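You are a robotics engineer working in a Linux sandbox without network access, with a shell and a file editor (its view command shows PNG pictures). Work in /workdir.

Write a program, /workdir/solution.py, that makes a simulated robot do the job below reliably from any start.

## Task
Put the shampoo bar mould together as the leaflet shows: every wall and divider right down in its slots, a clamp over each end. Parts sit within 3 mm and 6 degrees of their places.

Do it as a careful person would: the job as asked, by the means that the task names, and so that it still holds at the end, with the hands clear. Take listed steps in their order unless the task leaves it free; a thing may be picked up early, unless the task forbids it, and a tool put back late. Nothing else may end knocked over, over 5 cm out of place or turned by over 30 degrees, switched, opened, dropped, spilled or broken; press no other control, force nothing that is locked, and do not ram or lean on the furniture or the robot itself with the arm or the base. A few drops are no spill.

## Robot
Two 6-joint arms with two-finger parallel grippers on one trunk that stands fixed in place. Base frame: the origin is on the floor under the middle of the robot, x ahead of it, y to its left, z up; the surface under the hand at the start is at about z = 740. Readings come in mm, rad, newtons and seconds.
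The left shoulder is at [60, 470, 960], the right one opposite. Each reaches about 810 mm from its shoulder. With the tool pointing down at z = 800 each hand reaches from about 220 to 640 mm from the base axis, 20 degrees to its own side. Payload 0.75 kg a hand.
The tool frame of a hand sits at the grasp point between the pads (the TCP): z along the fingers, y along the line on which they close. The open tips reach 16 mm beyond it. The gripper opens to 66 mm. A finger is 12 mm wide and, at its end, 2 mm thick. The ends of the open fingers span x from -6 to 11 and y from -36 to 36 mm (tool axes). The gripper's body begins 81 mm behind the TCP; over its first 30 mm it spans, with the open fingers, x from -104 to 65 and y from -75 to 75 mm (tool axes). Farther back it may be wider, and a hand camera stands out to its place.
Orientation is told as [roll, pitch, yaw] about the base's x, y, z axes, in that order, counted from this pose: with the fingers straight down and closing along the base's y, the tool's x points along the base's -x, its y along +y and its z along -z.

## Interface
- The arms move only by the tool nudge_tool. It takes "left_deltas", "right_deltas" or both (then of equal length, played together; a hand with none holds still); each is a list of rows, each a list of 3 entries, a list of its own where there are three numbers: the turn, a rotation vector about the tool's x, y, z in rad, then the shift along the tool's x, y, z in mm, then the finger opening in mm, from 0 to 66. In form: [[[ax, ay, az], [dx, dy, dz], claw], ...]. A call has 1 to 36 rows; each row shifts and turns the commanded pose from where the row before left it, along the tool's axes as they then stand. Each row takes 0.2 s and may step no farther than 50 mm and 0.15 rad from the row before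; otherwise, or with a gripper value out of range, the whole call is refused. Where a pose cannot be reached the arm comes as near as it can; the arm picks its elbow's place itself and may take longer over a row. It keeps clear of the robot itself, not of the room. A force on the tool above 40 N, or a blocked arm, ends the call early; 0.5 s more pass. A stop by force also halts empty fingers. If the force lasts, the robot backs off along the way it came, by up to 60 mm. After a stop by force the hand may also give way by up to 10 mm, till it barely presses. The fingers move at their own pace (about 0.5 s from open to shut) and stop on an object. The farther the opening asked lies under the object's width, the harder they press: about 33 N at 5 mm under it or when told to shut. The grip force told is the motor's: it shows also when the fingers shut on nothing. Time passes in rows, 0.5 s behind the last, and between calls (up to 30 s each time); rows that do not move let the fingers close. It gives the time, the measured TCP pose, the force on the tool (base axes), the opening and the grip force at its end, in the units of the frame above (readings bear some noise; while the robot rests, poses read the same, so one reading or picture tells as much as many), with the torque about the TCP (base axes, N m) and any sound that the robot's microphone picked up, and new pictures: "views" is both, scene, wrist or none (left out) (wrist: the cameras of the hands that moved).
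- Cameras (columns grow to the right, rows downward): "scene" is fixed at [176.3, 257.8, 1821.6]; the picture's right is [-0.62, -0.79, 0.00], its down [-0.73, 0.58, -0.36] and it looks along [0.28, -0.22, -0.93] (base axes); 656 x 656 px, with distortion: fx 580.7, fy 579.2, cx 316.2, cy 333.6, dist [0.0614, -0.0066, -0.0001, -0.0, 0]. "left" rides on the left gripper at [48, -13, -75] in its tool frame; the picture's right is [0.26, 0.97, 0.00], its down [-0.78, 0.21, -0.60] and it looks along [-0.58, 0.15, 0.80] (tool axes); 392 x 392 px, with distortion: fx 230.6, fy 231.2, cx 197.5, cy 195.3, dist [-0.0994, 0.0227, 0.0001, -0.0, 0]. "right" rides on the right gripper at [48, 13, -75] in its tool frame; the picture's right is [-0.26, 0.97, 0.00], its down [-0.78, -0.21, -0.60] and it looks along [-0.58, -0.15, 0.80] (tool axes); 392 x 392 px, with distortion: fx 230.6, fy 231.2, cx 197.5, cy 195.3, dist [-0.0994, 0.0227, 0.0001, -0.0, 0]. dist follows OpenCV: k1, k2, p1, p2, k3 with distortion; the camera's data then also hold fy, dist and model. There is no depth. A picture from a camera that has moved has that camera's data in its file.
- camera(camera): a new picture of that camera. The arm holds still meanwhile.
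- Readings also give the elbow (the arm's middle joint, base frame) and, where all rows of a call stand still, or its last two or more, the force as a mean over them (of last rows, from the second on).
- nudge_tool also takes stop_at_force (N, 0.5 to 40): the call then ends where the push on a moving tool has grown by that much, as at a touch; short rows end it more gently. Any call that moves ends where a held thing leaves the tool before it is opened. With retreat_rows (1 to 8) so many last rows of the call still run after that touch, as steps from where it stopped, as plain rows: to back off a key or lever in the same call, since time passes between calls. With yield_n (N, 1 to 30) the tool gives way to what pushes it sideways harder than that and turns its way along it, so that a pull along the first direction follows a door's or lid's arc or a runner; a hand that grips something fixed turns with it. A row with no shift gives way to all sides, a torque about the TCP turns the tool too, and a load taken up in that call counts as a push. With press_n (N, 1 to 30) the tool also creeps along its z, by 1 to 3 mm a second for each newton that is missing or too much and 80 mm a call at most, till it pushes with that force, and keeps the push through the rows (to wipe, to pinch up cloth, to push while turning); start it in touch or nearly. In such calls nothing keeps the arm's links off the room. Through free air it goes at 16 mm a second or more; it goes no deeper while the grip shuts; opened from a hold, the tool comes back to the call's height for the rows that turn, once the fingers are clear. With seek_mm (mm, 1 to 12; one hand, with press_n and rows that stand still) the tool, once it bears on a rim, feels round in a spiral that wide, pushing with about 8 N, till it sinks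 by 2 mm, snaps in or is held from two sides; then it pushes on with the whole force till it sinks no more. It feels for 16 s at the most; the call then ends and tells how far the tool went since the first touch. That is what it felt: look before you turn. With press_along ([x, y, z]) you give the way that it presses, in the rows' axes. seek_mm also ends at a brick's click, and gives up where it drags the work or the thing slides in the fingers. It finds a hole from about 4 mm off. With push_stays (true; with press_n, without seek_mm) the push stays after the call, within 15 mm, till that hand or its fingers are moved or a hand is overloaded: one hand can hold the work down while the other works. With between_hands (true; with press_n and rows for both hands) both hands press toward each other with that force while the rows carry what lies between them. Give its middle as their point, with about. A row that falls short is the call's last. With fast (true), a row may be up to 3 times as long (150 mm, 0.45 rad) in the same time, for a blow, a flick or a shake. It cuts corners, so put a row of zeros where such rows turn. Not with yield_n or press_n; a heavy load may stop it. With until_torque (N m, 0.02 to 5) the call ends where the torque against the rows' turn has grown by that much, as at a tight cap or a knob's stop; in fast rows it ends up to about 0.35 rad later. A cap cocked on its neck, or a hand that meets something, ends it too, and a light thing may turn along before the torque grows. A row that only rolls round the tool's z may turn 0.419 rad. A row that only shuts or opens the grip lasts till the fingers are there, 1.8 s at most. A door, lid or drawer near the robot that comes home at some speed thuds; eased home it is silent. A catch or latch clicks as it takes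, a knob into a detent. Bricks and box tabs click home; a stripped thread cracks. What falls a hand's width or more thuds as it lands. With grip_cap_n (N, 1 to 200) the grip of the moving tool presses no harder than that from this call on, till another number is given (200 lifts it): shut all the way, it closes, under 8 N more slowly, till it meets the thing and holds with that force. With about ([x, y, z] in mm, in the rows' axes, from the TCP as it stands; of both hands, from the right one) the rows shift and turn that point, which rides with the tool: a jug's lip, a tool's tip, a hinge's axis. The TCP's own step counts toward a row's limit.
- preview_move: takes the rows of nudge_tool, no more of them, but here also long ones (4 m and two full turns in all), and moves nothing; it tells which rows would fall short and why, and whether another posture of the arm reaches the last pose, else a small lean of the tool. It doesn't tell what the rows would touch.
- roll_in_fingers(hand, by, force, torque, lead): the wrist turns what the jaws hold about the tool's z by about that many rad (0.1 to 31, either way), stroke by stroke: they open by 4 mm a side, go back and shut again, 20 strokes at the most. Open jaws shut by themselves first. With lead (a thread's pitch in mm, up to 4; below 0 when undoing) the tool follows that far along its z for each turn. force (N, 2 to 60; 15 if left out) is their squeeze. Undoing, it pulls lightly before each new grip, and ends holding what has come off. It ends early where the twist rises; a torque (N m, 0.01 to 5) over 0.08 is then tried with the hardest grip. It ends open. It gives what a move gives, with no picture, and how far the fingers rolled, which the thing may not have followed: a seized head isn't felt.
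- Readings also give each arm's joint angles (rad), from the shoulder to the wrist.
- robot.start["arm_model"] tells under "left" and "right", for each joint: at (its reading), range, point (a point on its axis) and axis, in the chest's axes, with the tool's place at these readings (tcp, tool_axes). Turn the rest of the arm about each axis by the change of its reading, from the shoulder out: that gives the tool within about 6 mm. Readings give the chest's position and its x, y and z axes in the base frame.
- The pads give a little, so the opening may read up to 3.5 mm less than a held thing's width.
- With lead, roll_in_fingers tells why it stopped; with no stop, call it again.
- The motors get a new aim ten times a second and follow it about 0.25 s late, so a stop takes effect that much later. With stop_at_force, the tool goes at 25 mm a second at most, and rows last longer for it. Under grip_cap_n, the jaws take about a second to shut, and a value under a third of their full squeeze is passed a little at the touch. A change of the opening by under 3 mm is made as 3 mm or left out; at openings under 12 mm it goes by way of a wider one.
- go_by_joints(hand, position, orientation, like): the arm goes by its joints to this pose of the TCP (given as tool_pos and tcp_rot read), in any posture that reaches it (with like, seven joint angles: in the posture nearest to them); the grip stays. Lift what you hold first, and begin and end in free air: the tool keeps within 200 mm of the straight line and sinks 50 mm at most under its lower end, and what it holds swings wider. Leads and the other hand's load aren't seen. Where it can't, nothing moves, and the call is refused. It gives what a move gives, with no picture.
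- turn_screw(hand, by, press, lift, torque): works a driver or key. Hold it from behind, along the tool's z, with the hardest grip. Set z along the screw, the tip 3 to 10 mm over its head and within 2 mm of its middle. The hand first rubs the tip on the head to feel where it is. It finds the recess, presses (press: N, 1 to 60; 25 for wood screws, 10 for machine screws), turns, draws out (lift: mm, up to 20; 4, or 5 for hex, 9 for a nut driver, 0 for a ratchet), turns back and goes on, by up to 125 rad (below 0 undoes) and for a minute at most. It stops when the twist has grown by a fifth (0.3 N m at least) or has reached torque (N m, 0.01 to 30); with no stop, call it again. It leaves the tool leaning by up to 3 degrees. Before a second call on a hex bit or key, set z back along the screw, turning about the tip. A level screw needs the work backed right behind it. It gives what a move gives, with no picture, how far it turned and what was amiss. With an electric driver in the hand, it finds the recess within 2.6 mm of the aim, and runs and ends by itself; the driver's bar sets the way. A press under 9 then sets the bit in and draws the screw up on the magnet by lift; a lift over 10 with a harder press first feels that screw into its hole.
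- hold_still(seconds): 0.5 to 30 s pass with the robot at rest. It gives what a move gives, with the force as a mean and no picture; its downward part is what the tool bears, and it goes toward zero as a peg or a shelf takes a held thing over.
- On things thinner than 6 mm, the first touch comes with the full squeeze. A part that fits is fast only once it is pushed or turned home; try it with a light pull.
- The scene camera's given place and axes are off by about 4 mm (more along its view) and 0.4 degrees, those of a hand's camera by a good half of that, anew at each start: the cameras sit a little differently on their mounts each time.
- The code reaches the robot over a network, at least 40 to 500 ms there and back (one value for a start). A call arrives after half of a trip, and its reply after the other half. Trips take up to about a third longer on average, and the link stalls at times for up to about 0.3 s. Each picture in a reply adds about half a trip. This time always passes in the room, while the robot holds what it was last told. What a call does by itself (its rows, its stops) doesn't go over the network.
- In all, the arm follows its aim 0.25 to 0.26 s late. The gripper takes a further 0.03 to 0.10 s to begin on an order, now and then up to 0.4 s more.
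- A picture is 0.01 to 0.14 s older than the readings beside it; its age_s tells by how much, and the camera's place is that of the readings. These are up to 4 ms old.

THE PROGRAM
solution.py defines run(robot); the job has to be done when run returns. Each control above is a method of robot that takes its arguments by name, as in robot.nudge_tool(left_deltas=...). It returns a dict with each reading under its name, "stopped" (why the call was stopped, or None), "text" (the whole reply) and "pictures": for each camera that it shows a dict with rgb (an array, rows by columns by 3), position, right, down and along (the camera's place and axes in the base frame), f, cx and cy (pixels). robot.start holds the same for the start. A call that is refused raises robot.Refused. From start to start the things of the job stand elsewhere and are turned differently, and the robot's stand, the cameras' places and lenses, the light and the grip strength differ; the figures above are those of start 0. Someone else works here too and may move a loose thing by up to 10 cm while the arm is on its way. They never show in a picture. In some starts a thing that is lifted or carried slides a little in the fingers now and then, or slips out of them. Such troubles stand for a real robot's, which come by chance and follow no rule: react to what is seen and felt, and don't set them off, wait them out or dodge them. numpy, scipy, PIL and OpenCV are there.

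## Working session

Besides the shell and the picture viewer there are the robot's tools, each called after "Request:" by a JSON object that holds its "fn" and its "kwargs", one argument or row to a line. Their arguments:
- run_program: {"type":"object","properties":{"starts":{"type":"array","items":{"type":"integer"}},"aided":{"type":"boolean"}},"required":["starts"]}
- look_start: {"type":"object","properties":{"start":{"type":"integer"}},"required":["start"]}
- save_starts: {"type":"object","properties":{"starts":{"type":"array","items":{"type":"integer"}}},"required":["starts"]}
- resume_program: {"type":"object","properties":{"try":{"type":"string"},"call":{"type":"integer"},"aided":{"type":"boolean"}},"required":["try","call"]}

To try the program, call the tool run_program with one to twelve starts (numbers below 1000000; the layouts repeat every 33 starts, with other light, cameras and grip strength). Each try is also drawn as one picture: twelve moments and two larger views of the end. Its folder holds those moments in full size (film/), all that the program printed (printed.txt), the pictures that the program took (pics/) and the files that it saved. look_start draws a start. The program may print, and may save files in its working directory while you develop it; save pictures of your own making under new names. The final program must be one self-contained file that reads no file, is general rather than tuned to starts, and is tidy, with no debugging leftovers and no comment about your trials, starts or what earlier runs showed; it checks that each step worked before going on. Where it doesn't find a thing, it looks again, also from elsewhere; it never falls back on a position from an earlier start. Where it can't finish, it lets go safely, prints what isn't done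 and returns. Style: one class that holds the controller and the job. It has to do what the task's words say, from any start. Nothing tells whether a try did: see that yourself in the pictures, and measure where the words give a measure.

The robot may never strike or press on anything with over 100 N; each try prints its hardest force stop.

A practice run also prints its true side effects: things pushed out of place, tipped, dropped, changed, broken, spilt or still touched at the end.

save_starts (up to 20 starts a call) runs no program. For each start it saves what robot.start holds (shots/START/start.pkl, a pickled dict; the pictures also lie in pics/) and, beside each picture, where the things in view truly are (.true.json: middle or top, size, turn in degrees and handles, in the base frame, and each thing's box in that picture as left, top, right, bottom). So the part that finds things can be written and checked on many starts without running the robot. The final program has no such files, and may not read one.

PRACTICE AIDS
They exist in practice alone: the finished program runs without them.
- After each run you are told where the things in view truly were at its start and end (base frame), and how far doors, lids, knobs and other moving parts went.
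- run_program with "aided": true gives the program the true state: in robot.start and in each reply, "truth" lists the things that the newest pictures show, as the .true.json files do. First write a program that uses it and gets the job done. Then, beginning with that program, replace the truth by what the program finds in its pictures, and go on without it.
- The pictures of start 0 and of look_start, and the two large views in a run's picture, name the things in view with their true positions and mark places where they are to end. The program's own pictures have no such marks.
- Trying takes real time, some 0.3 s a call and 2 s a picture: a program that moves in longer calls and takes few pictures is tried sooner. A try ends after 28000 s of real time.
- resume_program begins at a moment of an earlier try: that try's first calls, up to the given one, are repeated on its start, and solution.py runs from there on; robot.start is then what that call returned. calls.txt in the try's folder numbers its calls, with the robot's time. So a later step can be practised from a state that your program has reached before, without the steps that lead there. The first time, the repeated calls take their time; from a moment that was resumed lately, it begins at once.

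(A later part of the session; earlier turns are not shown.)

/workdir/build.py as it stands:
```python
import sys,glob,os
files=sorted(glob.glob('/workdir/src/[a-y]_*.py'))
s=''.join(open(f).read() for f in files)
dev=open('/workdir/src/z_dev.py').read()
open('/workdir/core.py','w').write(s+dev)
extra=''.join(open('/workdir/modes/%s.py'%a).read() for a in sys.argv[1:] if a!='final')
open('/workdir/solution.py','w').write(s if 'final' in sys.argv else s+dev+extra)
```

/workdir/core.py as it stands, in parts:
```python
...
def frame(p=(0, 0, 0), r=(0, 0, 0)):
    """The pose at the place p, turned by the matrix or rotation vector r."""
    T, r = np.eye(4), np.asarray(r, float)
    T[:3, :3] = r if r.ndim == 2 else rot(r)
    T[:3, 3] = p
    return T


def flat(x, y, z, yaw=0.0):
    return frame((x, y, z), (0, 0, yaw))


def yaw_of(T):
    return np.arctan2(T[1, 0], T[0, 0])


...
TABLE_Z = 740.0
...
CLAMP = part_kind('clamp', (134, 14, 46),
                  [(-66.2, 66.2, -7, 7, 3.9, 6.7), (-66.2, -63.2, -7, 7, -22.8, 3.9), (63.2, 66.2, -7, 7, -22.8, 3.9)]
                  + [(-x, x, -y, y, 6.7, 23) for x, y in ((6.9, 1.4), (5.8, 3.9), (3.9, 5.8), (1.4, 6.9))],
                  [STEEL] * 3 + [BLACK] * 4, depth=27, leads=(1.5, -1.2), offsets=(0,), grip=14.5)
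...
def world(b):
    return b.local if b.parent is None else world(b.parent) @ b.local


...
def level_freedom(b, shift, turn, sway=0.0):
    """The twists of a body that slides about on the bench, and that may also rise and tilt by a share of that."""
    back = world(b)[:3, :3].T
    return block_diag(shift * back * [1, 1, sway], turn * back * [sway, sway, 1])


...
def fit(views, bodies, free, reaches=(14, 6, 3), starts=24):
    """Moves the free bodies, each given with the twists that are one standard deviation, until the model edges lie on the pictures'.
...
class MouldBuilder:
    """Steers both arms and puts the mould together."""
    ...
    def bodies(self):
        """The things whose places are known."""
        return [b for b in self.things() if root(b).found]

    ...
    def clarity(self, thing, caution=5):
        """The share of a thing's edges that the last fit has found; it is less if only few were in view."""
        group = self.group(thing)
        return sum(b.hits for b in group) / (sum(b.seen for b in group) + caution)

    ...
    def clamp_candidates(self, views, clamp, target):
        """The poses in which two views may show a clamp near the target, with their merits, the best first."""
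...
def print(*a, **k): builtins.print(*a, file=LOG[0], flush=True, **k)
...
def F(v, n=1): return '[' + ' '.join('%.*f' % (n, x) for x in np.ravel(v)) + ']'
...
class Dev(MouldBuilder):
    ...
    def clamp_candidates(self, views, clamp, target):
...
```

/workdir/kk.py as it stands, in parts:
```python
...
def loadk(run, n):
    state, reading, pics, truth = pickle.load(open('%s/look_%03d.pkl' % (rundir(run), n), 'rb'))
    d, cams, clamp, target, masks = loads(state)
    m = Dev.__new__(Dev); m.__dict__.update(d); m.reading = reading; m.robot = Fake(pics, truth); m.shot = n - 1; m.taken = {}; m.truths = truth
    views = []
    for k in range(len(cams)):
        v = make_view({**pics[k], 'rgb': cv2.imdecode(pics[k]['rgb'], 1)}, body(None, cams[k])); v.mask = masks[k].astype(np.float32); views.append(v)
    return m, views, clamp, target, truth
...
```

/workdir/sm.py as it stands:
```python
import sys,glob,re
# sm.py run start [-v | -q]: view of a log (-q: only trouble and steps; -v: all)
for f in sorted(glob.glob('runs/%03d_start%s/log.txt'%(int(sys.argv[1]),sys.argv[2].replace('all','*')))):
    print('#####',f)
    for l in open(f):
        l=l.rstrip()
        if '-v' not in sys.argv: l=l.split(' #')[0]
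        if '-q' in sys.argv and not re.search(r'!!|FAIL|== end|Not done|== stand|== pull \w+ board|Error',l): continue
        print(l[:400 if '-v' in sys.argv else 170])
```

```bash
cd /workdir && python sm.py 33 152 | cut -c1-150 | head -90; grep -h "== pull" runs/03[23]_start*/log.txt | cut -c1-110; cat modes/drop.py
```

```text
##### runs/033_start152/log.txt
    C1 scene base [0.92 0.72] abs [13.9 3.8] yaw -22 true 158
    C2 scene board [0.89 0.58]
    C3 scene board [0.87 0.47]
    L4 board 0.86 abs [8.4 0.5] yaw -91 true -92
    L5 board 0.81 abs [8.4 0.5] yaw -91 true -92
    K6 at [474 330] [0.52 0.51] abs [132.4 -57.4 -10.3] dyaw -40 tilt 13 up [-0.06 0.99 0.11] 36s
    L7 board 0.83 abs [8.5 0.5] yaw -91 true -92
    L8 board 0.82 abs [8.4 0.6] yaw -91 true -92
    K9 at [423 381] [0.81 0.34] abs [6.8 -0.8 4.0] dyaw -1 tilt 13 up [-0.21 -0.14 0.97] 2s
    L10 board 0.88 abs [8.5 -1.4] yaw -90 true -88
    L11 board 0.88 abs [8.5 -1.4] yaw -90 true -88
    K12 at [425 -300] [0.85 0.72] abs [9.3 5.7 0.4] dyaw -2 tilt 4 up [-0.07 0.02 1.00] 2s
== pull left base [522.9 38.8] -22 -> [389.5 47.2] -42 room [35 35 35 35 27 22 18]
    L13 base 0.91 abs [15.0 0.7] yaw -23 true 158
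    L14 base 0.81 abs [14.9 0.6] yaw -23 true 158
    L15 base 0.89 abs [16.2 -1.3] yaw -23 true 158
    L16 base 0.88 abs [16.4 -1.5] yaw -23 true 158
    L17 base 0.85 abs [15.6 -1.3] yaw -23 true 158
    L18 base 0.85 abs [15.8 -1.2] yaw -23 true 158
    L19 base 0.86 abs [14.5 -2.4] yaw -25 true 157
    L20 base 0.88 abs [11.6 -2.2] yaw -31 true 151
    L21 base 0.79 abs [11.0 -2.9] yaw -39 true 144
    L22 base 0.88 abs [8.7 5.5] yaw -39 true 142
   now [399.7 46.5] -39
== pick left side [518 347 780] t 128.8
    L23 base 0.99 abs [8.8 5.5] yaw -39 true 142
    L24 side 0.95 abs [8.4 2.5 0.0] dyaw 1 tilt 0
  plan cost 0.10 tilt 0 lean -18 tips [0 0 7] w 11.5
    L25 side 0.88 rel [-1.8 0.8 0.5]
    L26 side 0.86 rel [-1.2 -0.1 0.6]
    L27 side 0.86 rel [-0.8 -0.6 0.8]
    L28 side 0.86 rel [-0.6 -1.3 0.2]
  in2 side near [0.4 -1.0 6.4] far [0.4 -0.6 8.1] F [3 -1 2]
    L29 side 0.86 rel [-2.1 0.3 -0.0]
  !! NOT down 9s near [-3.0 1.4 1.2] far [-2.8 -0.6 11.0] F [-14 16 11]
    L30 side 0.86 rel [-1.7 -0.1 0.3]
    L31 side 0.86 rel [-1.2 0.6 0.8]
    L32 side 0.87 rel [-1.1 -0.2 0.7]
  in2 side near [0.6 1.2 6.2] far [0.6 -0.4 7.2] F [-0 2 1]
  down 2s  near [-0.6 1.2 0.7] far [-0.6 -0.4 0.7] F [-8 9 4]
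    L33 side 0.90 rel [-1.0 0.0 0.8]
  sits [-0.9 0.5 0.6 -0.9 0.0 1.0]
== pick left side [582 347 780] t 209.6
    L34 base 0.88 abs [8.0 6.4] yaw -39 true 142
    L35 side 0.95 abs [8.0 -0.6 0.0] dyaw 1 tilt 0
  plan cost 0.10 tilt 0 lean -18 tips [0 0 7] w 11.5
    L36 side 0.73 rel [-1.0 0.9 0.4]
    L37 side 0.70 rel [-1.4 0.1 0.5]
    L38 side 0.80 rel [-1.3 0.7 -0.4]
  in1 side near [0.6 0.2 0.4] far [0.7 -0.7 6.7] F [-1 4 2]
  down 2s  near [-0.6 -0.0 -0.2] far [-0.6 -0.5 -0.1] F [-10 17 4]
    L39 side 0.95 rel [-0.9 -0.0 0.1]
  sits [0.3 -1.2 -0.1 0.3 -1.1 0.2]
== pick right end [659 -329 774] t 257.0
    L40 base 0.95 abs [9.7 4.5] yaw -39 true 142
    L41 end 0.92 abs [6.5 -0.7 -0.0] dyaw -1 tilt 0
  plan cost 4.02 tilt 7 lean 0 tips [-26 0 1] w 9.0
    L42 end 0.83 rel [-1.0 0.6 0.2]
    L43 end 0.88 rel [-1.3 0.6 0.9]
    L44 end 0.80 rel [-1.3 -0.0 -0.0]
  in1 end  near [1.2 -0.9 39.3] far [1.5 -0.2 46.6] F [0 1 4]
  down 11s near [-0.1 -0.5 0.4] far [-0.1 -0.3 1.5] F [18 18 -2]
    L45 end 0.93 rel [-1.6 -0.6 0.0]
  sits [-0.9 -0.2 -0.2 -0.9 -0.6 0.3]
== pull left base [403.3 43.5] -39 -> [345.0 50.0] -49 room [16 15 15 19 25 30 36 41]
    L46 base 0.93 abs [10.4 4.6] yaw -39 true 142
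    L47 base 0.93 abs [10.3 4.5] yaw -39 true 142
    L48 base 0.89 abs [10.8 4.9] yaw -40 true 141
    L49 base 0.86 abs [11.9 4.4] yaw -41 true 139
    L50 base 0.71 abs [-3.2 1.5] yaw -44 true 138
    L51 base 0.68 abs [-19.0 -1.4] yaw -45 true 138
    L52 base 0.58 abs [-14.2 -0.6] yaw -45 true 138
    L53 base 0.59 abs [-18.9 0.6] yaw -47 true 138
    L54 base 0.56 abs [-24.8 1.3] yaw -48 true 138
    L55 base 0.57 abs [-25.1 -2.8] yaw -49 true 138
    L56 base 0.75 abs [-8.2 -1.3] yaw -43 true 138
   now [369.8 43.7] -43
== pick right end [655 -184 774] t 368.6
    L57 base 0.84 abs [-8.2 -1.3] yaw -43 true 138
    L58 end 0.90 abs [10.0 2.7 -0.0] dyaw -1 tilt 0
  plan cost 9.88 tilt 7 lean -36 tips [14 -0 1] w 9.0
    L59 end 0.81 rel [-1.4 -0.3 0.8]
    L60 end 0.81 rel [-2.0 -0.1 -0.2]
    L61 end 0.75 rel [-2.3 -0.3 0.0]
  in1 end  near [0.3 -0.9 36.1] far [0.5 -0.6 42.3] F [-1 -1 4]
  down 11s near [-1.4 -1.8 0.3] far [-1.4 -1.6 0.4] F [-3 -5 10]
    L62 end 0.76 rel [-2.7 -0.4 -0.3]
  sits [-1.6 -1.0 0.5 -1.6 -0.7 -1.0]
== pick left long [653 342 774] t 421.5
== pull left base [481.0 41.5] -28 -> [368.8 48.5] -45 room [30 29 27 26 23 21 21]
== pull right base [533.7 22.8] -11 -> [365.0 5.0] -49 room [29 29 29 29 27 33 48 52]
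== pull left base [571.0 55.6] -87 -> [384.5 58.5] -62 room [26 27 20 13 12 14 22]
== pull left base [397.2 62.5] -65 -> [345.0 65.0] -54 room [15 21 31 34 37 39 42 44]
== pull left base [576.0 6.6] -89 -> [385.4 5.3] -63 room [19 20 19 18 12 13 21]
== pull right base [535.8 -19.5] -89 -> [345.0 -40.0] -54 room [16 18 19 21 16 14 28 38]
== pull left base [439.4 -23.0] -86 -> [365.0 -10.0] -54 room [19 22 22 19 18 25 39 50]
== pull right base [526.7 -49.5] -86 -> [345.0 -25.0] -54 room [19 19 19 19 17 14 26 65]
== pull right base [520.1 37.4] 11 -> [388.8 46.8] -34 room [56 56 56 56 72 45 25]
== pull left base [395.7 44.9] -36 -> [345.0 50.0] -49 room [19 18 18 17 16 23 32 41]
== pull left base [594.0 72.6] -90 -> [388.6 66.3] -61 room [16 14 12 11 9 9 11]
== pull left base [522.7 60.3] -87 -> [376.1 64.2] -62 room [12 13 14 15 13 15 14]
== pull left base [380.8 59.1] -66 -> [345.0 65.0] -54 room [18 17 17 19 26 32 35 39]
== pull right base [524.5 -40.1] 13 -> [345.0 5.0] -49 room [54 54 45 37 26 22 27 40]
== pull right board [609.3 -233.2] -91 -> [563.3 -252.9] -91 room [-57 -72 -87]
== pull left base [531.8 117.7] -6 -> [365.0 65.0] -49 room [37 44 55 56 46 36 28 35]
== pull right board [560.3 -247.8] -91 -> [610.9 -231.5] -91 room [31 38 46]
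== pull right base [546.9 4.1] 10 -> [365.0 5.0] -49 room [56 41 31 27 27 29 33 38]
== pull right base [510.4 -56.0] 27 -> [345.0 -10.0] -49 room [42 67 58 34 33 34 39 42]
== pull left base [583.5 73.2] -87 -> [404.6 67.0] -63 room [17 17 17 17 10 7 9]
== pull right board [609.0 -233.2] -91 -> [563.1 -253.0] -91 room [-56 -71 -86]
== pull left base [531.8 117.7] -6 -> [365.0 65.0] -49 room [37 44 55 56 46 35 27 35]
== pull right board [559.6 -248.5] -91 -> [610.4 -230.9] -91 room [30 36 43]
== pull right base [481.0 -6.4] -20 -> [345.0 5.0] -49 room [60 60 60 60 57 60 58 68]
== pull right base [512.8 18.5] 29 -> [374.4 12.2] -35 room [35 45 51 54 42 26 18]
== pull left base [375.6 11.0] -38 -> [345.0 20.0] -49 room [14 14 14 14 14 17 28 38]
== pull right base [535.2 -39.3] -16 -> [365.0 5.0] -54 room [49 37 32 30 32 34 38 44]
== pull left base [496.8 57.3] -30 -> [365.0 80.0] -54 room [17 16 16 16 17 18 31 43]
== pull right base [497.5 16.5] 16 -> [345.0 20.0] -49 room [75 76 55 38 28 20 21 39]
== pull right base [554.5 54.0] 15 -> [397.4 21.0] -33 room [32 40 47 55 76 53 26]
== pull left base [406.3 13.3] -33 -> [345.0 20.0] -49 room [24 29 35 40 33 30 35 39]
== pull left base [555.3 -26.7] -95 -> [398.3 -12.9] -58 room [25 20 16 14 14 15 18]
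== pull right base [488.3 -0.4] -19 -> [345.0 5.0] -49 room [24 24 24 24 25 33 46 64]
== pull left base [522.9 38.8] -22 -> [389.5 47.2] -42 room [35 35 35 35 27 22 18]
== pull left base [403.3 43.5] -39 -> [345.0 50.0] -49 room [16 15 15 19 25 30 36 41]
== pull left base [570.6 21.7] -88 -> [401.4 20.4] -63 room [19 19 19 19 9 2 18]
== pull right base [529.0 -34.6] -88 -> [345.0 -25.0] -54 room [28 28 28 28 18 5 20 51]

TRIES = 9
class Dropper(Dev):
    fuse = None
    def pick(self, hand, part, seats):
        super().pick(hand, part, seats)
        if part.kind is CLAMP and LEFT[hand] > 0:
            self.fuse = int(np.random.default_rng(int(self.reading['time_s'] * 10)).integers(3, 36))
    def send(self, hand, commands):
        arm = self.arms[hand]
        if self.fuse is not None and arm.held is not None and arm.held.kind is CLAMP:
            if self.fuse < len(commands):
                super().send(hand, commands[:self.fuse])
                self.fuse = None
                for arm.claw in (30.0, 0.0):
                    super().send(hand, [arm.command] * 3)
                LEFT[hand] -= 1
                print('== DROP', hand, F(world(arm.held)[:3, 3], 0), 'on base', F(apply(inv(world(self.base)), world(arm.held)[:3, 3]), 0))
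                arm.command, arm.command_known = self.read_pose(hand), False
                return False
            self.fuse -= len(commands)
        return super().send(hand, commands)
LEFT = {}
def run(robot):
    LOG[0] = open('log.txt', 'w')
    LEFT.update(left=2, right=2)
    m = Dropper(robot)
    m.build()
    print('== end t', m.reading['time_s'], 'fitted', sum(map(m.fitted, m.parts)))
```

```bash
cd /workdir && grep -H "SETBACK" runs/0{21,22,23,24,32,33}_start*/log.txt | sed 's/log.txt://; s/runs\///' | cut -c1-120; python - <<'E'
import glob,re
# base truth jumps
for f in sorted(glob.glob('runs/0[23][0-9]_start*/log.txt')):
    seq=[]
    for l in open(f):
        if l.startswith('== pull') and 'base' in l and seq and any(s=='pick' for s in seq): print(f,len([s for s in seq if s=='pick']),l[:90].rstrip())
        if l.startswith('== pick'): seq.append('pick')
E
```

```text
021_start10/  !! SETBACK the end wall does not sit right down t 428.7 L 54 l w 66.0 z 944 r w 23.8 z 840
021_start10/  !! SETBACK the end wall is not seen in the fingers t 483.5 L 60 l w 66.0 z 944 r w 8.8 z 1074
021_start10/  !! SETBACK the right arm was stopped on its way t 490.4 L 60 l w 66.0 z 944 r w 8.8 z 1062
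021_start10/  !! SETBACK the right arm was stopped on its way t 494.9 L 60 l w 66.0 z 944 r w 8.8 z 1050
021_start10/  !! SETBACK the right arm was stopped on its way t 499.2 L 60 l w 66.0 z 944 r w 8.8 z 1023
021_start10/  !! SETBACK the right arm was stopped on its way t 508.6 L 60 l w 66.0 z 974 r w 8.8 z 1064
021_start10/  !! SETBACK the right arm was stopped on its way t 513.0 L 60 l w 66.0 z 976 r w 8.8 z 1136
021_start10/  !! SETBACK the right arm was stopped on its way t 517.3 L 60 l w 66.0 z 976 r w 8.8 z 1198
021_start10/  !! SETBACK the right arm was stopped on its way t 521.6 L 60 l w 66.0 z 977 r w 8.8 z 1270
021_start10/  !! SETBACK the right arm was stopped on its way t 525.9 L 60 l w 66.0 z 977 r w 8.8 z 1321
021_start10/  !! SETBACK the right arm was stopped on its way t 530.7 L 60 l w 66.0 z 978 r w 66.0 z 1378
021_start10/  !! SETBACK the right arm was stopped on its way t 534.9 L 60 l w 66.0 z 978 r w 66.0 z 1428
021_start10/  !! SETBACK the right arm was stopped on its way t 539.1 L 60 l w 66.0 z 978 r w 66.0 z 1482
021_start10/  !! SETBACK the right arm was stopped on its way t 543.4 L 60 l w 66.0 z 978 r w 66.0 z 1523
021_start10/  !! SETBACK the right arm was stopped on its way t 547.8 L 60 l w 66.0 z 978 r w 66.0 z 1559
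021_start10/  !! SETBACK the right arm was stopped on its way t 551.9 L 60 l w 66.0 z 979 r w 66.0 z 1593
021_start10/  !! SETBACK the right arm was stopped on its way t 556.4 L 60 l w 66.0 z 979 r w 66.0 z 1618
021_start10/  !! SETBACK the right arm was stopped on its way t 560.8 L 60 l w 66.0 z 979 r w 66.0 z 1639
021_start10/  !! SETBACK the right arm was stopped on its way t 565.3 L 60 l w 66.0 z 979 r w 66.0 z 1657
021_start10/  !! SETBACK the right arm was stopped on its way t 569.6 L 60 l w 66.0 z 979 r w 66.0 z 1672
021_start19/  !! SETBACK the base is not in the fingers t 103.3 L 18 l w 0.0 z 773 r w 66.0 z 974
021_start19/  !! SETBACK the side wall does not go into its slots t 364.4 L 51 l w 11.2 z 847 r w 66.0 z 937
021_start19/  !! SETBACK the side wall is not seen in the fingers t 428.4 L 65 l w 11.2 z 888 r w 66.0 z 911
021_start19/  !! SETBACK the side wall is not seen in the fingers t 442.2 L 68 l w 11.2 z 887 r w 66.0 z 930
021_start19/  !! SETBACK the side wall is not seen in the fingers t 455.6 L 71 l w 11.2 z 886 r w 66.0 z 911
021_start3/  !! SETBACK the end wall does not go into its slots t 430.1 L 61 l w 66.0 z 947 r w 9.0 z 891
022_start104/  !! SETBACK the base has slipped out of the fingers t 99.6 L 23 l w 21.2 z 781 r w 65.9 z 969
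022_start104/  !! SETBACK the base has slipped out of the fingers t 139.0 L 32 l w 21.2 z 777 r w 65.9 z 968
022_start104/  !! SETBACK the base has slipped out of the fingers t 177.6 L 41 l w 20.8 z 777 r w 65.9 z 968
022_start104/  !! SETBACK the base is not in the fingers t 204.8 L 44 l w 8.0 z 784 r w 65.9 z 968
022_start104/  !! SETBACK the base has slipped out of the fingers t 241.7 L 52 l w 19.5 z 776 r w 65.9 z 968
022_start106/  !! SETBACK the base is not in the fingers t 66.0 L 11 l w 0.0 z 780 r w 66.0 z 968
022_start106/  !! SETBACK the base has slipped out of the fingers t 108.1 L 19 l w 21.6 z 768 r w 66.0 z 967
022_start109/  !! SETBACK the base has slipped out of the fingers t 126.7 L 21 l w 18.5 z 775 r w 66.0 z 973
022_start109/  !! SETBACK the base has slipped out of the fingers t 170.0 L 27 l w 18.9 z 775 r w 66.0 z 975
022_start109/  !! SETBACK the base has slipped out of the fingers t 219.6 L 35 l w 19.9 z 775 r w 66.0 z 975
022_start110/  !! SETBACK the base has slipped out of the fingers t 90.2 L 17 l w 18.5 z 774 r w 66.1 z 976
022_start110/  !! SETBACK the base is not in the fingers t 126.2 L 20 l w 0.0 z 781 r w 66.1 z 977
022_start110/  !! SETBACK the base is not in the fingers t 157.5 L 23 l w 0.0 z 781 r w 66.1 z 977
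022_start110/  !! SETBACK the base is not in the fingers t 188.9 L 26 l w 0.0 z 781 r w 66.1 z 978
022_start110/  !! SETBACK the base is not in the fingers t 226.1 L 29 l w 0.0 z 781 r w 66.1 z 978
022_start111/  !! SETBACK the base has slipped out of the fingers t 65.2 L 12 l w 18.4 z 776 r w 66.0 z 973
022_start111/  !! SETBACK the base has slipped out of the fingers t 111.0 L 22 l w 19.4 z 783 r w 66.0 z 973
022_start112/  !! SETBACK the base has slipped out of the fingers t 73.5 L 15 l w 18.4 z 776 r w 66.0 z 977
022_start112/  !! SETBACK the base has slipped out of the fingers t 110.2 L 21 l w 18.6 z 776 r w 66.0 z 978
022_start112/  !! SETBACK the clamp does not sit right down t 752.0 L 106 l w 28.0 z 879 r w 65.6 z 969
022_start113/  !! SETBACK the base is not in the fingers t 64.5 L 11 l w 0.0 z 780 r w 66.0 z 975
022_start113/  !! SETBACK the base has slipped out of the fingers t 104.8 L 18 l w 18.4 z 772 r w 66.0 z 977
022_start113/  !! SETBACK the base has slipped out of the fingers t 152.9 L 26 l w 18.8 z 772 r w 66.0 z 978
022_start113/  !! SETBACK the base has slipped out of the fingers t 196.8 L 35 l w 19.4 z 772 r w 66.0 z 978
022_start114/  !! SETBACK the base has slipped out of the fingers t 85.2 L 18 l w 18.2 z 774 r w 66.0 z 977
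022_start115/  !! SETBACK the base has slipped out of the fingers t 64.5 L 12 l w 22.1 z 774 r w 66.0 z 974
022_start115/  !! SETBACK the base has slipped out of the fingers t 103.7 L 18 l w 18.2 z 774 r w 66.0 z 975
022_start115/  !! SETBACK the base has slipped out of the fingers t 134.6 L 22 l w 19.7 z 774 r w 66.0 z 975
022_start115/  !! SETBACK the base has slipped out of the fingers t 174.6 L 30 l w 19.3 z 774 r w 66.0 z 976
022_start115/  !! SETBACK the left arm was stopped on its way t 769.1 L 105 l w 0.0 z 889 r w 66.0 z 961
022_start116/  !! SETBACK the base has slipped out of the fingers t 75.4 L 16 l w 66.0 z 971 r w 18.3 z 771
022_start116/  !! SETBACK the base has slipped out of the fingers t 107.4 L 21 l w 18.3 z 783 r w 28.2 z 970
022_start116/  !! SETBACK the base is not in the fingers t 137.6 L 24 l w 0.0 z 785 r w 28.2 z 971
022_start117/  !! SETBACK the base is not in the fingers t 73.1 L 11 l w 0.0 z 782 r w 65.9 z 975
022_start117/  !! SETBACK the base is not in the fingers t 133.0 L 14 l w 0.0 z 812 r w 65.9 z 976
022_start117/  !! SETBACK the base is not in the fingers t 196.4 L 17 l w 0.0 z 807 r w 65.9 z 977
022_start117/  !! SETBACK the base is not in the fingers t 259.2 L 20 l w 0.0 z 810 r w 65.9 z 977
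022_start117/  !! SETBACK the base is not in the fingers t 318.0 L 23 l w 0.0 z 809 r w 65.9 z 977
022_start118/  !! SETBACK the clamp has slipped out of the fingers t 738.9 L 89 l w 65.6 z 989 r w 0.0 z 861
022_start118/  !! SETBACK the clamp is not to be found t 842.3 L 111 l w 65.6 z 971 r w 65.9 z 883
022_start118/  !! SETBACK the clamp is not to be found t 941.2 L 133 l w 65.6 z 971 r w 65.9 z 886
022_start118/  !! SETBACK the clamp is not to be found t 1042.3 L 155 l w 65.6 z 971 r w 65.9 z 886
022_start118/  !! SETBACK the clamp is not to be found t 1145.4 L 177 l w 65.6 z 971 r w 65.9 z 886
024_start120/  !! SETBACK the end wall is not in the fingers t 266.7 L 35 l w 65.9 z 948 r w 0.0 z 827
024_start120/  !! SETBACK the end wall is not seen in the fingers t 412.5 L 46 l w 65.9 z 954 r w 8.5 z 906
024_start120/  !! SETBACK the end wall is not seen in the fingers t 447.5 L 50 l w 65.9 z 954 r w 8.5 z 910
024_start120/  !! SETBACK the clamp has slipped out of the fingers t 866.7 L 89 l w 65.9 z 951 r w 0.0 z 822
024_start126/  !! SETBACK the base is not where it was t 68.6 L 11 l w 65.9 z 970 r w 65.9 z 825
024_start129/  !! SETBACK the side wall does not sit right down t 178.5 L 28 l w 26.1 z 855 r w 65.8 z 916
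024_start129/  !! SETBACK the long divider does not sit right down t 512.4 L 63 l w 17.7 z 860 r w 65.8 z 947
024_start130/  !! SETBACK the clamp has slipped out of the fingers t 679.3 L 81 l w 65.6 z 946 r w 0.0 z 828
024_start130/  !! SETBACK the clamp does not sit right down t 828.3 L 96 l w 28.2 z 870 r w 66.0 z 970
032_start133/  !! SETBACK the left arm was stopped on its way t 110.4 L 20 l w 66.0 z 963 r w 66.0 z 883
032_start136/  !! SETBACK the base is not in the fingers t 77.3 L 11 l w 66.0 z 976 r w 0.0 z 784
032_start140/  !! SETBACK the base is not where it was t 79.8 L 11 l w 66.1 z 829 r w 66.1 z 973
032_start140/  !! SETBACK the clamp has slipped out of the fingers t 1007.3 L 103 l w 0.0 z 817 r w 66.1 z 961
032_start142/  !! SETBACK the clamp is not where it was t 756.6 L 95 l w 65.7 z 859 r w 66.0 z 948
032_start142/  !! SETBACK the clamp is not where it was t 802.2 L 101 l w 65.7 z 871 r w 66.0 z 941
032_start142/  !! SETBACK the clamp is not in the fingers t 858.6 L 107 l w 0.0 z 803 r w 66.0 z 943
032_start142/  !! SETBACK the clamp is not where it was t 894.3 L 110 l w 65.7 z 870 r w 66.0 z 946
032_start142/  !! SETBACK the clamp is not where it was t 937.8 L 116 l w 65.7 z 874 r w 66.0 z 940
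032_start150/  !! SETBACK the short divider has slipped out of the fingers t 456.8 L 63 l w 66.0 z 971 r w 0.0 z 840
032_start150/  !! SETBACK the clamp is not in the fingers t 702.2 L 92 l w 0.0 z 782 r w 28.2 z 873
033_start146/  !! SETBACK the clamp has slipped out of the fingers t 633.9 L 84 l w 65.8 z 945 r w 0.0 z 827
033_start146/  !! SETBACK the clamp is not where it was t 666.7 L 87 l w 65.8 z 950 r w 66.0 z 855
033_start146/  !! SETBACK the clamp has slipped out of the fingers t 724.7 L 93 l w 65.8 z 965 r w 0.0 z 794
033_start146/  !! SETBACK the clamp is not in the fingers t 763.1 L 96 l w 65.8 z 965 r w 0.0 z 771
033_start146/  !! SETBACK the clamp is not in the fingers t 800.9 L 99 l w 65.8 z 965 r w 0.0 z 771
033_start148/  !! SETBACK the base is not where it was t 54.8 L 11 l w 66.0 z 971 r w 66.0 z 823
033_start152/  !! SETBACK the clamp does not sit right down t 1105.2 L 128 l w 27.7 z 877 r w 65.9 z 963
033_start152/  !! SETBACK the clamp does not sit right down t 1222.7 L 137 l w 28.4 z 873 r w 65.9 z 953
033_start152/  !! SETBACK the clamp does not sit right down t 1383.4 L 149 l w 28.4 z 869 r w 65.9 z 947
runs/021_start18/log.txt 1 == pull left base [389.1 -3.2] -33 -> [360.0 0.0] -49 room [41 42 42 43 41 40 39 37]
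runs/021_start19/log.txt 1 == pull right base [396.4 12.3] -19 -> [360.0 -0.0] -54 room [46 46 46 46 52 53 52 60]
runs/021_start3/log.txt 1 == pull left base [394.8 9.8] -72 -> [360.0 20.0] -54 room [19 18 17 19 23 27 31 35]
runs/032_start134/log.txt 3 == pull left base [397.2 62.5] -65 -> [345.0 65.0] -54 room [15 21 31 34 37 39 42 44]
runs/033_start152/log.txt 3 == pull left base [403.3 43.5] -39 -> [345.0 50.0] -49 room [16 15 15 19 25 30 36 41]grep: runs/023_start*/log.txt: No such file or directory
```

```bash
cd /workdir && cat > t33.py <<'E'
import glob,re,sys,numpy as np
# per-part hit share in the check_seat looks (the line before 'sits')
rows=[]
for f in sorted(glob.glob('runs/03[23]_start*/log.txt')):
    prev=None
    for l in open(f):
        if l.startswith('  sits') and prev:
            toks=re.findall(r'(\*?)(side|end|long|short|clamp|base|board) (\d+)/(\d+)',prev.split('#')[1])
            rows.append((f[5:17],prev.split()[0],toks))
        if l.startswith('    L'): prev=l
last={}
for r in rows: last[r[0]]=r
for r in last.values():
    print(r[0],r[1],' '.join('%s%s %.2f(%s)'%(s,n[:2],int(h)/int(t),t) for s,n,h,t in r[2] if n!='board'))
E
python t33.py | cut -c1-220; grep -E "^    L(5[0-9]|6[0-4]) " runs/033_start152/log.txt | sed 's/left jump.*//; s/right jump.*//' | cut -c1-200
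```

```text
032_start132 L91 ba 0.94(232) *cl 0.91(354) cl 0.75(32) si 0.95(250) si 0.79(165) lo 0.94(281) en 0.00(8) sh 0.94(67) sh 0.93(68) sh 0.95(171) sh 0.99(161)
032_start133 L105 ba 0.92(161) *cl 0.96(347) cl 0.94(36) si 0.97(241) si 0.78(178) lo 0.94(278) en 0.00(8) sh 0.97(67) sh 0.91(74) sh 0.99(167) sh 0.98(170)
032_start134 L102 ba 0.99(135) *cl 0.93(356) cl 0.75(4) si 0.97(222) si 0.88(187) lo 0.95(279) en 0.67(9) sh 0.96(77) sh 0.97(67) sh 1.00(174) sh 1.00(168)
032_start135 L97 ba 0.91(132) *cl 0.95(348) si 0.99(212) si 0.88(214) lo 0.95(286) en 0.30(10) sh 1.00(77) sh 0.99(76) sh 0.98(185) sh 0.98(170)
032_start136 L96 ba 0.91(149) *cl 0.93(348) cl 0.78(9) si 0.96(229) si 0.89(194) lo 0.92(292) en 0.38(8) sh 0.94(72) sh 0.97(90) sh 0.95(172) sh 0.97(165)
032_start138 L92 ba 0.91(140) *cl 0.91(368) cl 0.80(5) si 0.96(227) si 0.91(240) lo 0.91(289) en 0.79(38) sh 0.97(93) sh 0.97(119) sh 0.99(140) sh 0.94(201)
032_start139 L98 ba 0.94(180) *cl 0.94(285) cl 1.00(13) si 0.92(224) si 0.83(183) lo 0.96(267) en 0.00(8) sh 0.95(63) sh 0.96(78) sh 1.00(173) sh 0.98(167)
032_start140 L113 ba 0.92(133) *cl 0.92(356) cl 1.00(2) si 0.96(247) si 0.87(174) lo 0.94(292) en 0.11(9) sh 0.99(68) sh 0.92(90) sh 0.98(180) sh 0.99(166)
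032_start141 L96 ba 0.95(212) *cl 0.93(353) cl 0.88(58) si 0.96(250) si 0.96(206) lo 0.90(290) en 0.43(7) en 0.92(12) sh 0.97(92) sh 0.97(115) sh 0.99(191) sh 0.97(178)
032_start142 L93 ba 0.95(81) *cl 0.85(390) si 0.93(223) si 0.97(86) lo 0.94(219) en 0.95(20) sh 1.00(202) sh 0.96(224) sh 0.98(91)
032_start145 L97 ba 0.96(185) *cl 0.97(345) cl 1.00(12) si 0.91(223) si 0.81(160) lo 0.94(271) en 0.00(7) sh 0.98(50) sh 0.94(71) sh 0.98(174) sh 0.98(163)
032_start150 L106 ba 0.95(260) *cl 0.94(340) cl 0.83(95) si 0.92(241) si 0.81(166) lo 0.91(261) en 0.22(9) en 0.89(9) sh 0.97(61) sh 0.96(57) sh 0.98(151) sh 0.99(152)
033_start137 L98 ba 0.92(102) *cl 0.98(374) si 0.98(201) si 0.86(230) lo 0.96(255) en 0.73(11) sh 0.95(58) sh 0.98(105) sh 0.99(144) sh 0.97(205)
033_start142 L107 ba 1.00(113) *cl 0.95(378) cl 0.82(11) si 0.91(188) si 0.82(222) lo 0.91(253) en 0.25(8) sh 0.98(58) sh 0.98(109) sh 0.96(132) sh 0.96(200)
033_start143 L94 ba 0.93(112) *cl 0.93(341) cl 1.00(11) si 0.96(266) si 0.87(166) lo 0.89(271) en 0.25(8) sh 0.98(60) sh 1.00(75) sh 0.95(164) sh 0.99(156)
033_start144 L109 ba 0.84(172) *cl 0.93(345) cl 0.79(14) si 0.96(224) si 0.85(182) lo 0.92(283) en 0.52(27) sh 0.93(72) sh 0.96(89) sh 1.00(171) sh 0.98(165)
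033_start146 L82 ba 0.98(242) si 0.92(165) si 0.89(272) lo 0.91(217) en 0.83(235) en 0.89(18) sh 0.96(46) sh 0.96(93) sh 0.94(140) *sh 0.98(210)
033_start147 L91 ba 0.94(133) *cl 0.93(357) cl 1.00(11) si 0.95(266) si 0.87(174) lo 0.95(284) en 0.85(13) sh 0.99(77) sh 0.98(64) sh 0.99(178) sh 0.98(158)
033_start148 L108 ba 0.83(179) *cl 0.94(347) cl 0.70(20) si 0.93(220) si 0.82(172) lo 0.95(269) en 0.00(8) sh 0.97(63) sh 0.97(70) sh 0.95(168) sh 0.97(169)
033_start149 L90 ba 0.97(119) *cl 0.95(369) si 0.95(188) si 0.92(212) lo 0.95(260) en 1.00(9) sh 0.98(53) sh 0.96(111) sh 0.92(146) sh 0.95(196)
033_start151 L94 ba 0.93(165) *cl 0.93(363) cl 0.88(33) si 0.97(199) si 0.93(239) lo 0.90(297) en 0.50(8) sh 0.96(93) sh 0.95(105) sh 0.98(136) sh 0.96(202)
033_start152 L160 ba 0.93(172) *cl 0.93(357) cl 0.80(54) si 0.92(212) si 0.20(181) lo 0.91(271) en 0.00(4) sh 0.89(71) sh 0.92(75) sh 0.97(189) sh 1.00(166)
033_start153 L91 ba 0.92(168) *cl 0.96(382) cl 0.50(4) si 0.96(271) si 0.92(217) lo 0.91(292) en 0.20(10) sh 0.97(94) sh 0.98(130) sh 0.99(190) sh 0.97(187)
033_start155 L92 ba 0.95(173) *cl 0.96(359) cl 1.00(3) si 0.97(228) si 0.78(168) lo 0.95(284) en 0.53(19) sh 0.97(66) sh 0.95(77) sh 0.98(163) sh 0.99(161)
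    L50 base 0.71 abs [-3.2 1.5] yaw -44 true 138 # *base 57/106 side 30/36 side 80/94 end 9/9 1.1s 
    L51 base 0.68 abs [-19.0 -1.4] yaw -45 true 138 # *base 62/109 side 26/35 side 76/99 end 9/9 1.1s 
    L52 base 0.58 abs [-14.2 -0.6] yaw -45 true 138 # *base 64/111 side 40/56 side 63/103 end 9/9 1.0s 
    L53 base 0.59 abs [-18.9 0.6] yaw -47 true 138 # *base 29/77 side 54/58 side 29/132 end 8/8 1.1s 
    L54 base 0.56 abs [-24.8 1.3] yaw -48 true 138 # *base 62/109 side 18/49 side 66/110 end 10/10 1.1s 
    L55 base 0.57 abs [-25.1 -2.8] yaw -49 true 138 # *base 64/111 side 10/46 side 68/116 end 10/10 1.1s 
    L56 base 0.75 abs [-8.2 -1.3] yaw -43 true 138 # *base 214/214 side 250/265 side 52/225 end 90/98 0.2s 
    L57 base 0.84 abs [-8.2 -1.3] yaw -43 true 138 # *base 226/227 side 174/191 side 96/179 end 78/80 0.2s 
    L58 end 0.90 abs [10.0 2.7 -0.0] dyaw -1 tilt 0 # board 53/56 *end 180/194 short 12/20 short 127/150 0.2s 
    L59 end 0.81 rel [-1.4 -0.3 0.8] # base 288/289 side 391/428 side 56/198 *end 212/232 end 43/44 0.5s 
    L60 end 0.81 rel [-2.0 -0.1 -0.2] # base 284/286 side 418/460 side 46/184 *end 202/226 end 69/71 0.4s 
    L61 end 0.75 rel [-2.3 -0.3 0.0] # base 301/305 side 329/383 side 34/219 *end 150/170 end 79/80 5.5s 
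    L62 end 0.76 rel [-2.7 -0.4 -0.3] # base 272/298 side 331/371 side 17/199 *end 148/157 end 79/80 0.5s 
    L63 base 0.77 abs [-7.8 -1.1] yaw -43 true 138 # *base 299/300 side 258/266 side 12/205 end 74/76 end 73/73 0.3s 
    L64 long 0.92 abs [8.9 -0.2 0.0] dyaw 1 tilt 0 # board 102/102 *long 256/272 0.1s 
```

```bash
cd /workdir && cat replay.py && python build.py && python replay.py 33:146 92z 93z 96z 99z
```

```text
"""replay saved looks offline: python replay.py run:start n1 n2 ... -> v/m.png"""
import sys, pickle, glob, cv2, numpy as np
import core
from core import *
class Fake:
    def __init__(s, pics, truth): s.pics, s.truth = pics, truth
    def camera(s, camera):
        p = s.pics[camera]
        return {'pictures': {camera: {**p, 'rgb': cv2.imdecode(p['rgb'], 1)}}, 'truth': s.truth}
def load(run, n):
    if ':' in run: run = rundir(run)
    state, reading, pics, truth = pickle.load(open('%s/look_%03d.pkl' % (run, n), 'rb'))
    d, hands, things = loads(state)
    m = Dev.__new__(Dev); m.__dict__.update(d); m.reading = reading; m.robot = Fake(pics, truth); m.shot = n - 1; m.taken = {}
    for b in m.boards.values(): b.shape = board_shape(b.hand) if 'board_shape' in globals() else b.shape
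    return m, hands, things
def grid(ims, cols):
    while len(ims) % cols: ims.append(np.zeros_like(ims[0]))
    return np.vstack([np.hstack(ims[i:i + cols]) for i in range(0, len(ims), cols)])
def rundir(a): return 'runs/%03d_start%s' % (int(a.split(':')[0]), a.split(':')[1])
def crop(v, near, focus, text, size=400, edges=True, margin=14):
    P = pixels(v, apply(world(focus), focus.shape.points)); n = v.mask.shape[0]
    P = P[(P > 0).all(1) & (P < n).all(1)]
    c, r = ((P.min(0) + P.max(0)) / 2, max(np.ptp(P, axis=0).max() / 2 + margin, 30)) if len(P) and margin else (np.full(2, n / 2), n / 2)
    sc = size / (2 * r)
    M = np.array([[sc, 0, size / 2 - sc * c[0]], [0, sc, size / 2 - sc * c[1]]])
    im = cv2.warpAffine(v.picture['rgb'][..., ::-1].copy(), M, (size, size), flags=cv2.INTER_CUBIC)
    e = visible_edges(v, near)
    if edges and len(e.X) > 2:
        o, s = match_edges(v, e, 3)
        for u, h in zip(e.uv * sc + M[:, 2], ((np.abs(o) < 1.3) & (s > .15)).any(1)):
            im[int(round(u[1])):int(round(u[1])) + 2, int(round(u[0])):int(round(u[0])) + 2] = (0, 255, 0) if h else (0, 0, 255)
    cv2.putText(im, text, (4, 14), 0, 0.45, (0, 255, 255), 1)
    return im
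if __name__ == '__main__':
    # tokens: run:start ; n[l|r][z = zoom on the focus][p = plain, no edges][c = candidates]
    ims = []
    for a in sys.argv[1:]:
        if ':' in a: run = a; continue
        m, hands, things = load(run, int(a.rstrip('lrzpc')))
        if 'c' in a:
            f = m.candidates(m.picture(hands[0]), things[0]); things[0].local, things[0].found = f[0][1], True
        elif hands != ['scene']: m.look(hands, *things)
        for h in hands:
            if ('l' in a or 'r' in a) and h[0] not in a: continue
            ims.append(crop(m.picture(h), m.bodies() + m.tools(), things[0], a, edges='p' not in a, margin=14 * ('z' in a)))
    cv2.imwrite('v/m.png', grid(ims, min(3, len(ims))))
    L92 clamp 0.80 abs [-3.6 -0.8 3.8] dyaw 4 tilt 90 # board 332/364 *clamp 200/246 0.2s right jump [0.5 -6.5 0.7] [0.9 0.1 -0.6] q [0.48 0.05 2.14 -0.07 0.88 0.07]
    L93 clamp 0.82 abs [-2.8 -0.7 4.3] dyaw 1 tilt 90 # board 266/310 *clamp 260/311 1.3s right jump [0.8 1.5 3.2] [1.3 0.9 0.3] q [0.47 0.52 1.64 -0.05 1.31 0.11]
    L96 clamp 0.81 abs [-2.5 0.1 4.2] dyaw 1 tilt 90 # board 239/287 *clamp 260/316 0.2s right jump [1.4 -0.8 -1.5] [0.6 0.5 0.2] q [0.47 0.52 1.65 -0.05 1.30 0.15]
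    L99 clamp 0.81 abs [-1.2 -0.8 4.1] dyaw 2 tilt 90 # board 239/284 *clamp 260/316 0.2s right jump [1.2 -0.8 -0.3] [0.3 0.3 0.2] q [0.48 0.51 1.67 -0.06 1.29 0.17]
```

View /workdir/v/m.png

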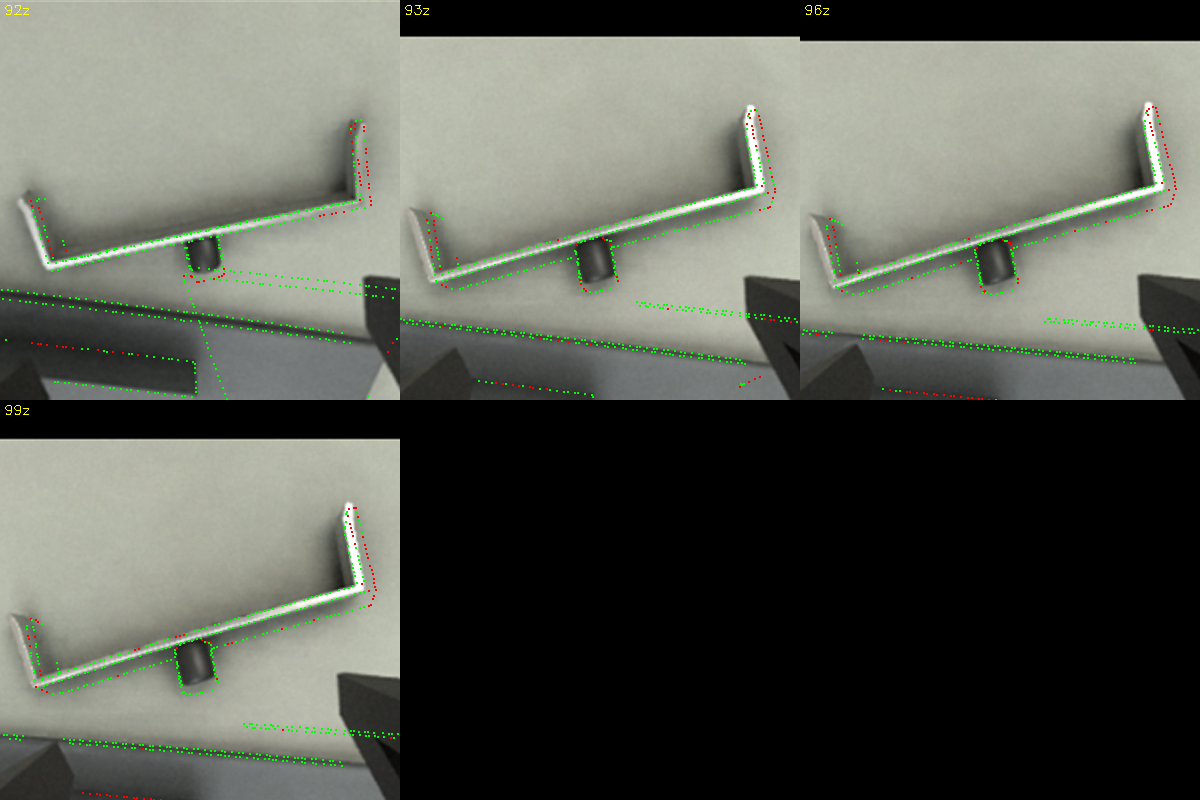

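```bash
cd /workdir && cat kk.py t19.py | head -70; grep -H "K[0-9]* at.*tilt \(8\|9\)[0-9] " runs/0{27,29,32,33}_start*/log.txt | sed 's/log.txt://; s/runs\///' | cut -c1-140
```

```text
"""replay stereo clamp searches: python kk.py run:start n ... -> v/m.png"""
import sys, pickle, cv2, numpy as np
from replay import *
def loadk(run, n):
    state, reading, pics, truth = pickle.load(open('%s/look_%03d.pkl' % (rundir(run), n), 'rb'))
    d, cams, clamp, target, masks = loads(state)
    m = Dev.__new__(Dev); m.__dict__.update(d); m.reading = reading; m.robot = Fake(pics, truth); m.shot = n - 1; m.taken = {}; m.truths = truth
    views = []
    for k in range(len(cams)):
        v = make_view({**pics[k], 'rgb': cv2.imdecode(pics[k]['rgb'], 1)}, body(None, cams[k])); v.mask = masks[k].astype(np.float32); views.append(v)
    return m, views, clamp, target, truth
if __name__ == '__main__':
    ims = []
    for a in sys.argv[1:]:
        if ':' in a: run = a; continue
        m, views, clamp, target, truth = loadk(run, int(a.rstrip('pz')))
        f = m.clamp_candidates(views, clamp, target)
        if f: clamp.local = f[0][1]
        for v in views: ims.append(crop(v, [clamp], clamp, a, edges='p' not in a, margin=14 * ('z' in a)))
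    cv2.imwrite('v/m.png', grid(ims, min(4, len(ims))))
from kk import *
import re
for a in sys.argv[1:]:
    run,ns=a.rsplit(':',1)
    ns=[int(n) for n in ns.split(',')] if ns else [int(n) for n in re.findall(r'    K(\d+)',open(rundir(run)+'/log.txt').read())]
    print(run)
    for n in ns:
        m, views, clamp, target, truth = loadk(run,n)
        m.clamp_candidates(views,clamp,target)
027_start104/    K128 at [324 338] [0.82 0.59] abs [-0.3 -0.0 7.4] dyaw -2 tilt 90 up [-0.07 1.00 -0.03] 3s
027_start104/    K145 at [309 245] [0.74 0.71] abs [-0.1 -3.0 -3.1] dyaw -1 tilt 90 up [-0.02 1.00 -0.03] 14s
027_start110/    K92 at [435 -168] [0.83 0.65] abs [-3.0 6.6 -0.2] dyaw 0 tilt 90 up [0.14 0.99 -0.03] 5s
027_start110/    K110 at [295 296] [0.82 0.56] abs [-0.1 3.2 0.0] dyaw -1 tilt 90 up [0.02 1.00 -0.03] 2s
027_start117/    K6 at [444 324] [0.85 0.63] abs [2.1 -2.2 1.5] dyaw -0 tilt 90 up [-0.02 1.00 0.01] 3s
027_start117/    K84 at [331 -79] [0.49 0.44] abs [-72.6 153.4 46.0] dyaw -27 tilt 90 up [-0.60 0.80 0.01] 21s
027_start117/    K87 at [433 -175] [0.80 0.70] abs [2.7 -2.9 -6.3] dyaw -1 tilt 90 up [0.09 0.99 -0.04] 4s
027_start125/    K95 at [310 -175] [0.84 0.44] abs [-0.1 8.2 -0.3] dyaw -1 tilt 90 up [-0.00 1.00 -0.00] 5s
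027_start129/    K87 at [453 -145] [0.81 0.79] abs [7.5 1.0 -0.5] dyaw -0 tilt 90 up [0.03 0.99 -0.11] 4s
029_start100/    K9 at [358 -299] [0.85 0.70] abs [5.3 -2.8 -0.6] dyaw -0 tilt 90 up [0.01 1.00 0.02] 5s
029_start100/    K87 at [260 -171] [0.83 0.66] abs [5.5 -4.5 5.2] dyaw -0 tilt 90 up [0.07 0.99 -0.08] 5s
029_start108/    K9 at [393 -367] [0.83 0.82] abs [-0.7 3.2 4.1] dyaw -2 tilt 90 up [0.03 0.97 -0.25] 6s
029_start108/    K94 at [364 -150] [0.64 0.62] abs [140.6 -44.5 -8.6] dyaw -63 tilt 90 up [0.01 1.00 0.05] 39s
029_start108/    K97 at [283 -219] [0.83 0.65] abs [-1.2 -1.0 0.5] dyaw -2 tilt 90 up [-0.00 1.00 -0.04] 6s
029_start117/    K6 at [441 330] [0.86 0.65] abs [1.6 -2.3 1.2] dyaw -0 tilt 90 up [-0.01 1.00 0.02] 4s
029_start117/    K90 at [363 -100] [0.89 0.64] abs [2.3 -3.1 -1.2] dyaw -0 tilt 90 up [0.02 1.00 -0.02] 7s
029_start117/    K114 at [283 280] [0.86 0.70] abs [1.4 2.3 2.2] dyaw -1 tilt 90 up [-0.04 1.00 0.07] 3s
029_start117/    K125 at [309 303] [0.81 0.74] abs [0.8 1.9 5.2] dyaw 2 tilt 90 up [-0.10 0.99 -0.10] 4s
029_start118/    K101 at [488 -160] [0.80 0.74] abs [-0.7 4.3 3.6] dyaw -0 tilt 90 up [-0.11 0.99 0.07] 6s
029_start118/    K120 at [283 177] [0.88 0.63] abs [-1.0 2.7 -0.6] dyaw 1 tilt 90 up [0.01 0.98 0.19] 5s
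029_start125/    K94 at [336 -493] [0.66 0.64] abs [-4.9 -80.6 65.1] dyaw 45 tilt 90 up [0.02 0.00 1.00] 9s
029_start125/    K97 at [444 -355] [0.84 0.77] abs [-0.3 5.1 2.1] dyaw 1 tilt 90 up [-0.01 1.00 -0.08] 6s
029_start125/    K109 at [367 -185] [0.81 0.78] abs [0.5 7.6 1.9] dyaw -1 tilt 90 up [-0.09 0.97 0.23] 7s
032_start133/    K9 at [357 -305] [0.89 0.81] abs [2.7 0.5 1.0] dyaw 1 tilt 90 up [0.01 1.00 0.03] 7s
032_start141/    K9 at [390 -357] [0.84 0.84] abs [-2.8 5.4 -0.3] dyaw -3 tilt 90 up [0.12 0.99 -0.01] 7s
032_start150/    K6 at [426 203] [0.59 0.59] abs [39.8 -49.0 -4.7] dyaw -5 tilt 90 up [-0.10 -0.04 0.99] 25s
032_start150/    K9 at [459 287] [0.86 0.65] abs [-1.1 -9.0 1.1] dyaw -1 tilt 90 up [-0.03 1.00 0.03] 8s
033_start146/    K91 at [370 -293] [0.80 0.68] abs [-4.7 -0.7 5.0] dyaw 3 tilt 90 up [0.11 0.97 0.22] 3s
```

```bash
cd /workdir && cat > t34.py <<'E'
from kk import *
import re,glob
def on_its_side(T):
    return flat(T[0, 3], T[1, 3], TABLE_Z + CLAMP.thick / 2, yaw_of(T)) @ frame(r=(np.sign(T[2, 1]) * np.pi / 2, 0, 0))
import core
for f in sorted(glob.glob('runs/0*_start*/log.txt')):
    r=int(f[5:8])
    if r not in (27,29,32,33): continue
    for n,c in re.findall(r'    K(\d+) at \S+ \S+ \[(\S+).*tilt [89]\d ',open(f).read()):
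        if float(c)<.72: continue
        run='%d:%s'%(r,f.split('start')[1].split('/')[0])
        try: m, views, clamp, target, truth = loadk(run,int(n))
        except Exception as e: print(run,n,'ERR',e); continue
        found=MouldBuilder.clamp_candidates(m,views,clamp,target)
        near = [b for b in m.bodies() if np.linalg.norm(world(b)[:3, 3] - target) < 300]
        clamp.local=T=found[0][1]
        t=min([t for t in truth if t['name']=='mould clamp'],key=lambda t:np.linalg.norm(np.array(t['centre'])-T[:3,3]))
        s='%s K%s true z %.1f tilt %.0f| free %.2f %s up %s'%(run,n,t['centre'][2],t['tilt'],found[0][0],F(T[:3,3]-t['centre']),F(T[2,:3],2))
        clamp.local=on_its_side(T)
        for reaches in ((10, 5), (5, 3)):
            fit(views, near + [clamp], [(clamp, level_freedom(clamp,5,0.04,0.2))], reaches, 12)
        T=clamp.local
        print(s,'| bed %.2f %s up %s'%(m.clarity(clamp,30),F(T[:3,3]-t['centre']),F(T[2,:3],2)),flush=True)
E
python t34.py
```

```text
Traceback (most recent call last):
  File "/workdir/t34.py", line 23, in <module>
    print(s,'| bed %.2f %s up %s'%(m.clarity(clamp,30),F(T[:3,3]-t['centre']),F(T[2,:3],2)),flush=True)
    ~~~~~^^^^^^^^^^^^^^^^^^^^^^^^^^^^^^^^^^^^^^^^^^^^^^^^^^^^^^^^^^^^^^^^^^^^^^^^^^^^^^^^^^^^^^^^^^^^^^
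  File "/workdir/core.py", line 1589, in print
    def print(*a, **k): builtins.print(*a, file=LOG[0], flush=True, **k)
                        ~~~~~~~~~~~~~~^^^^^^^^^^^^^^^^^^^^^^^^^^^^^^^^^^
TypeError: print() got multiple values for keyword argument 'flush'
```

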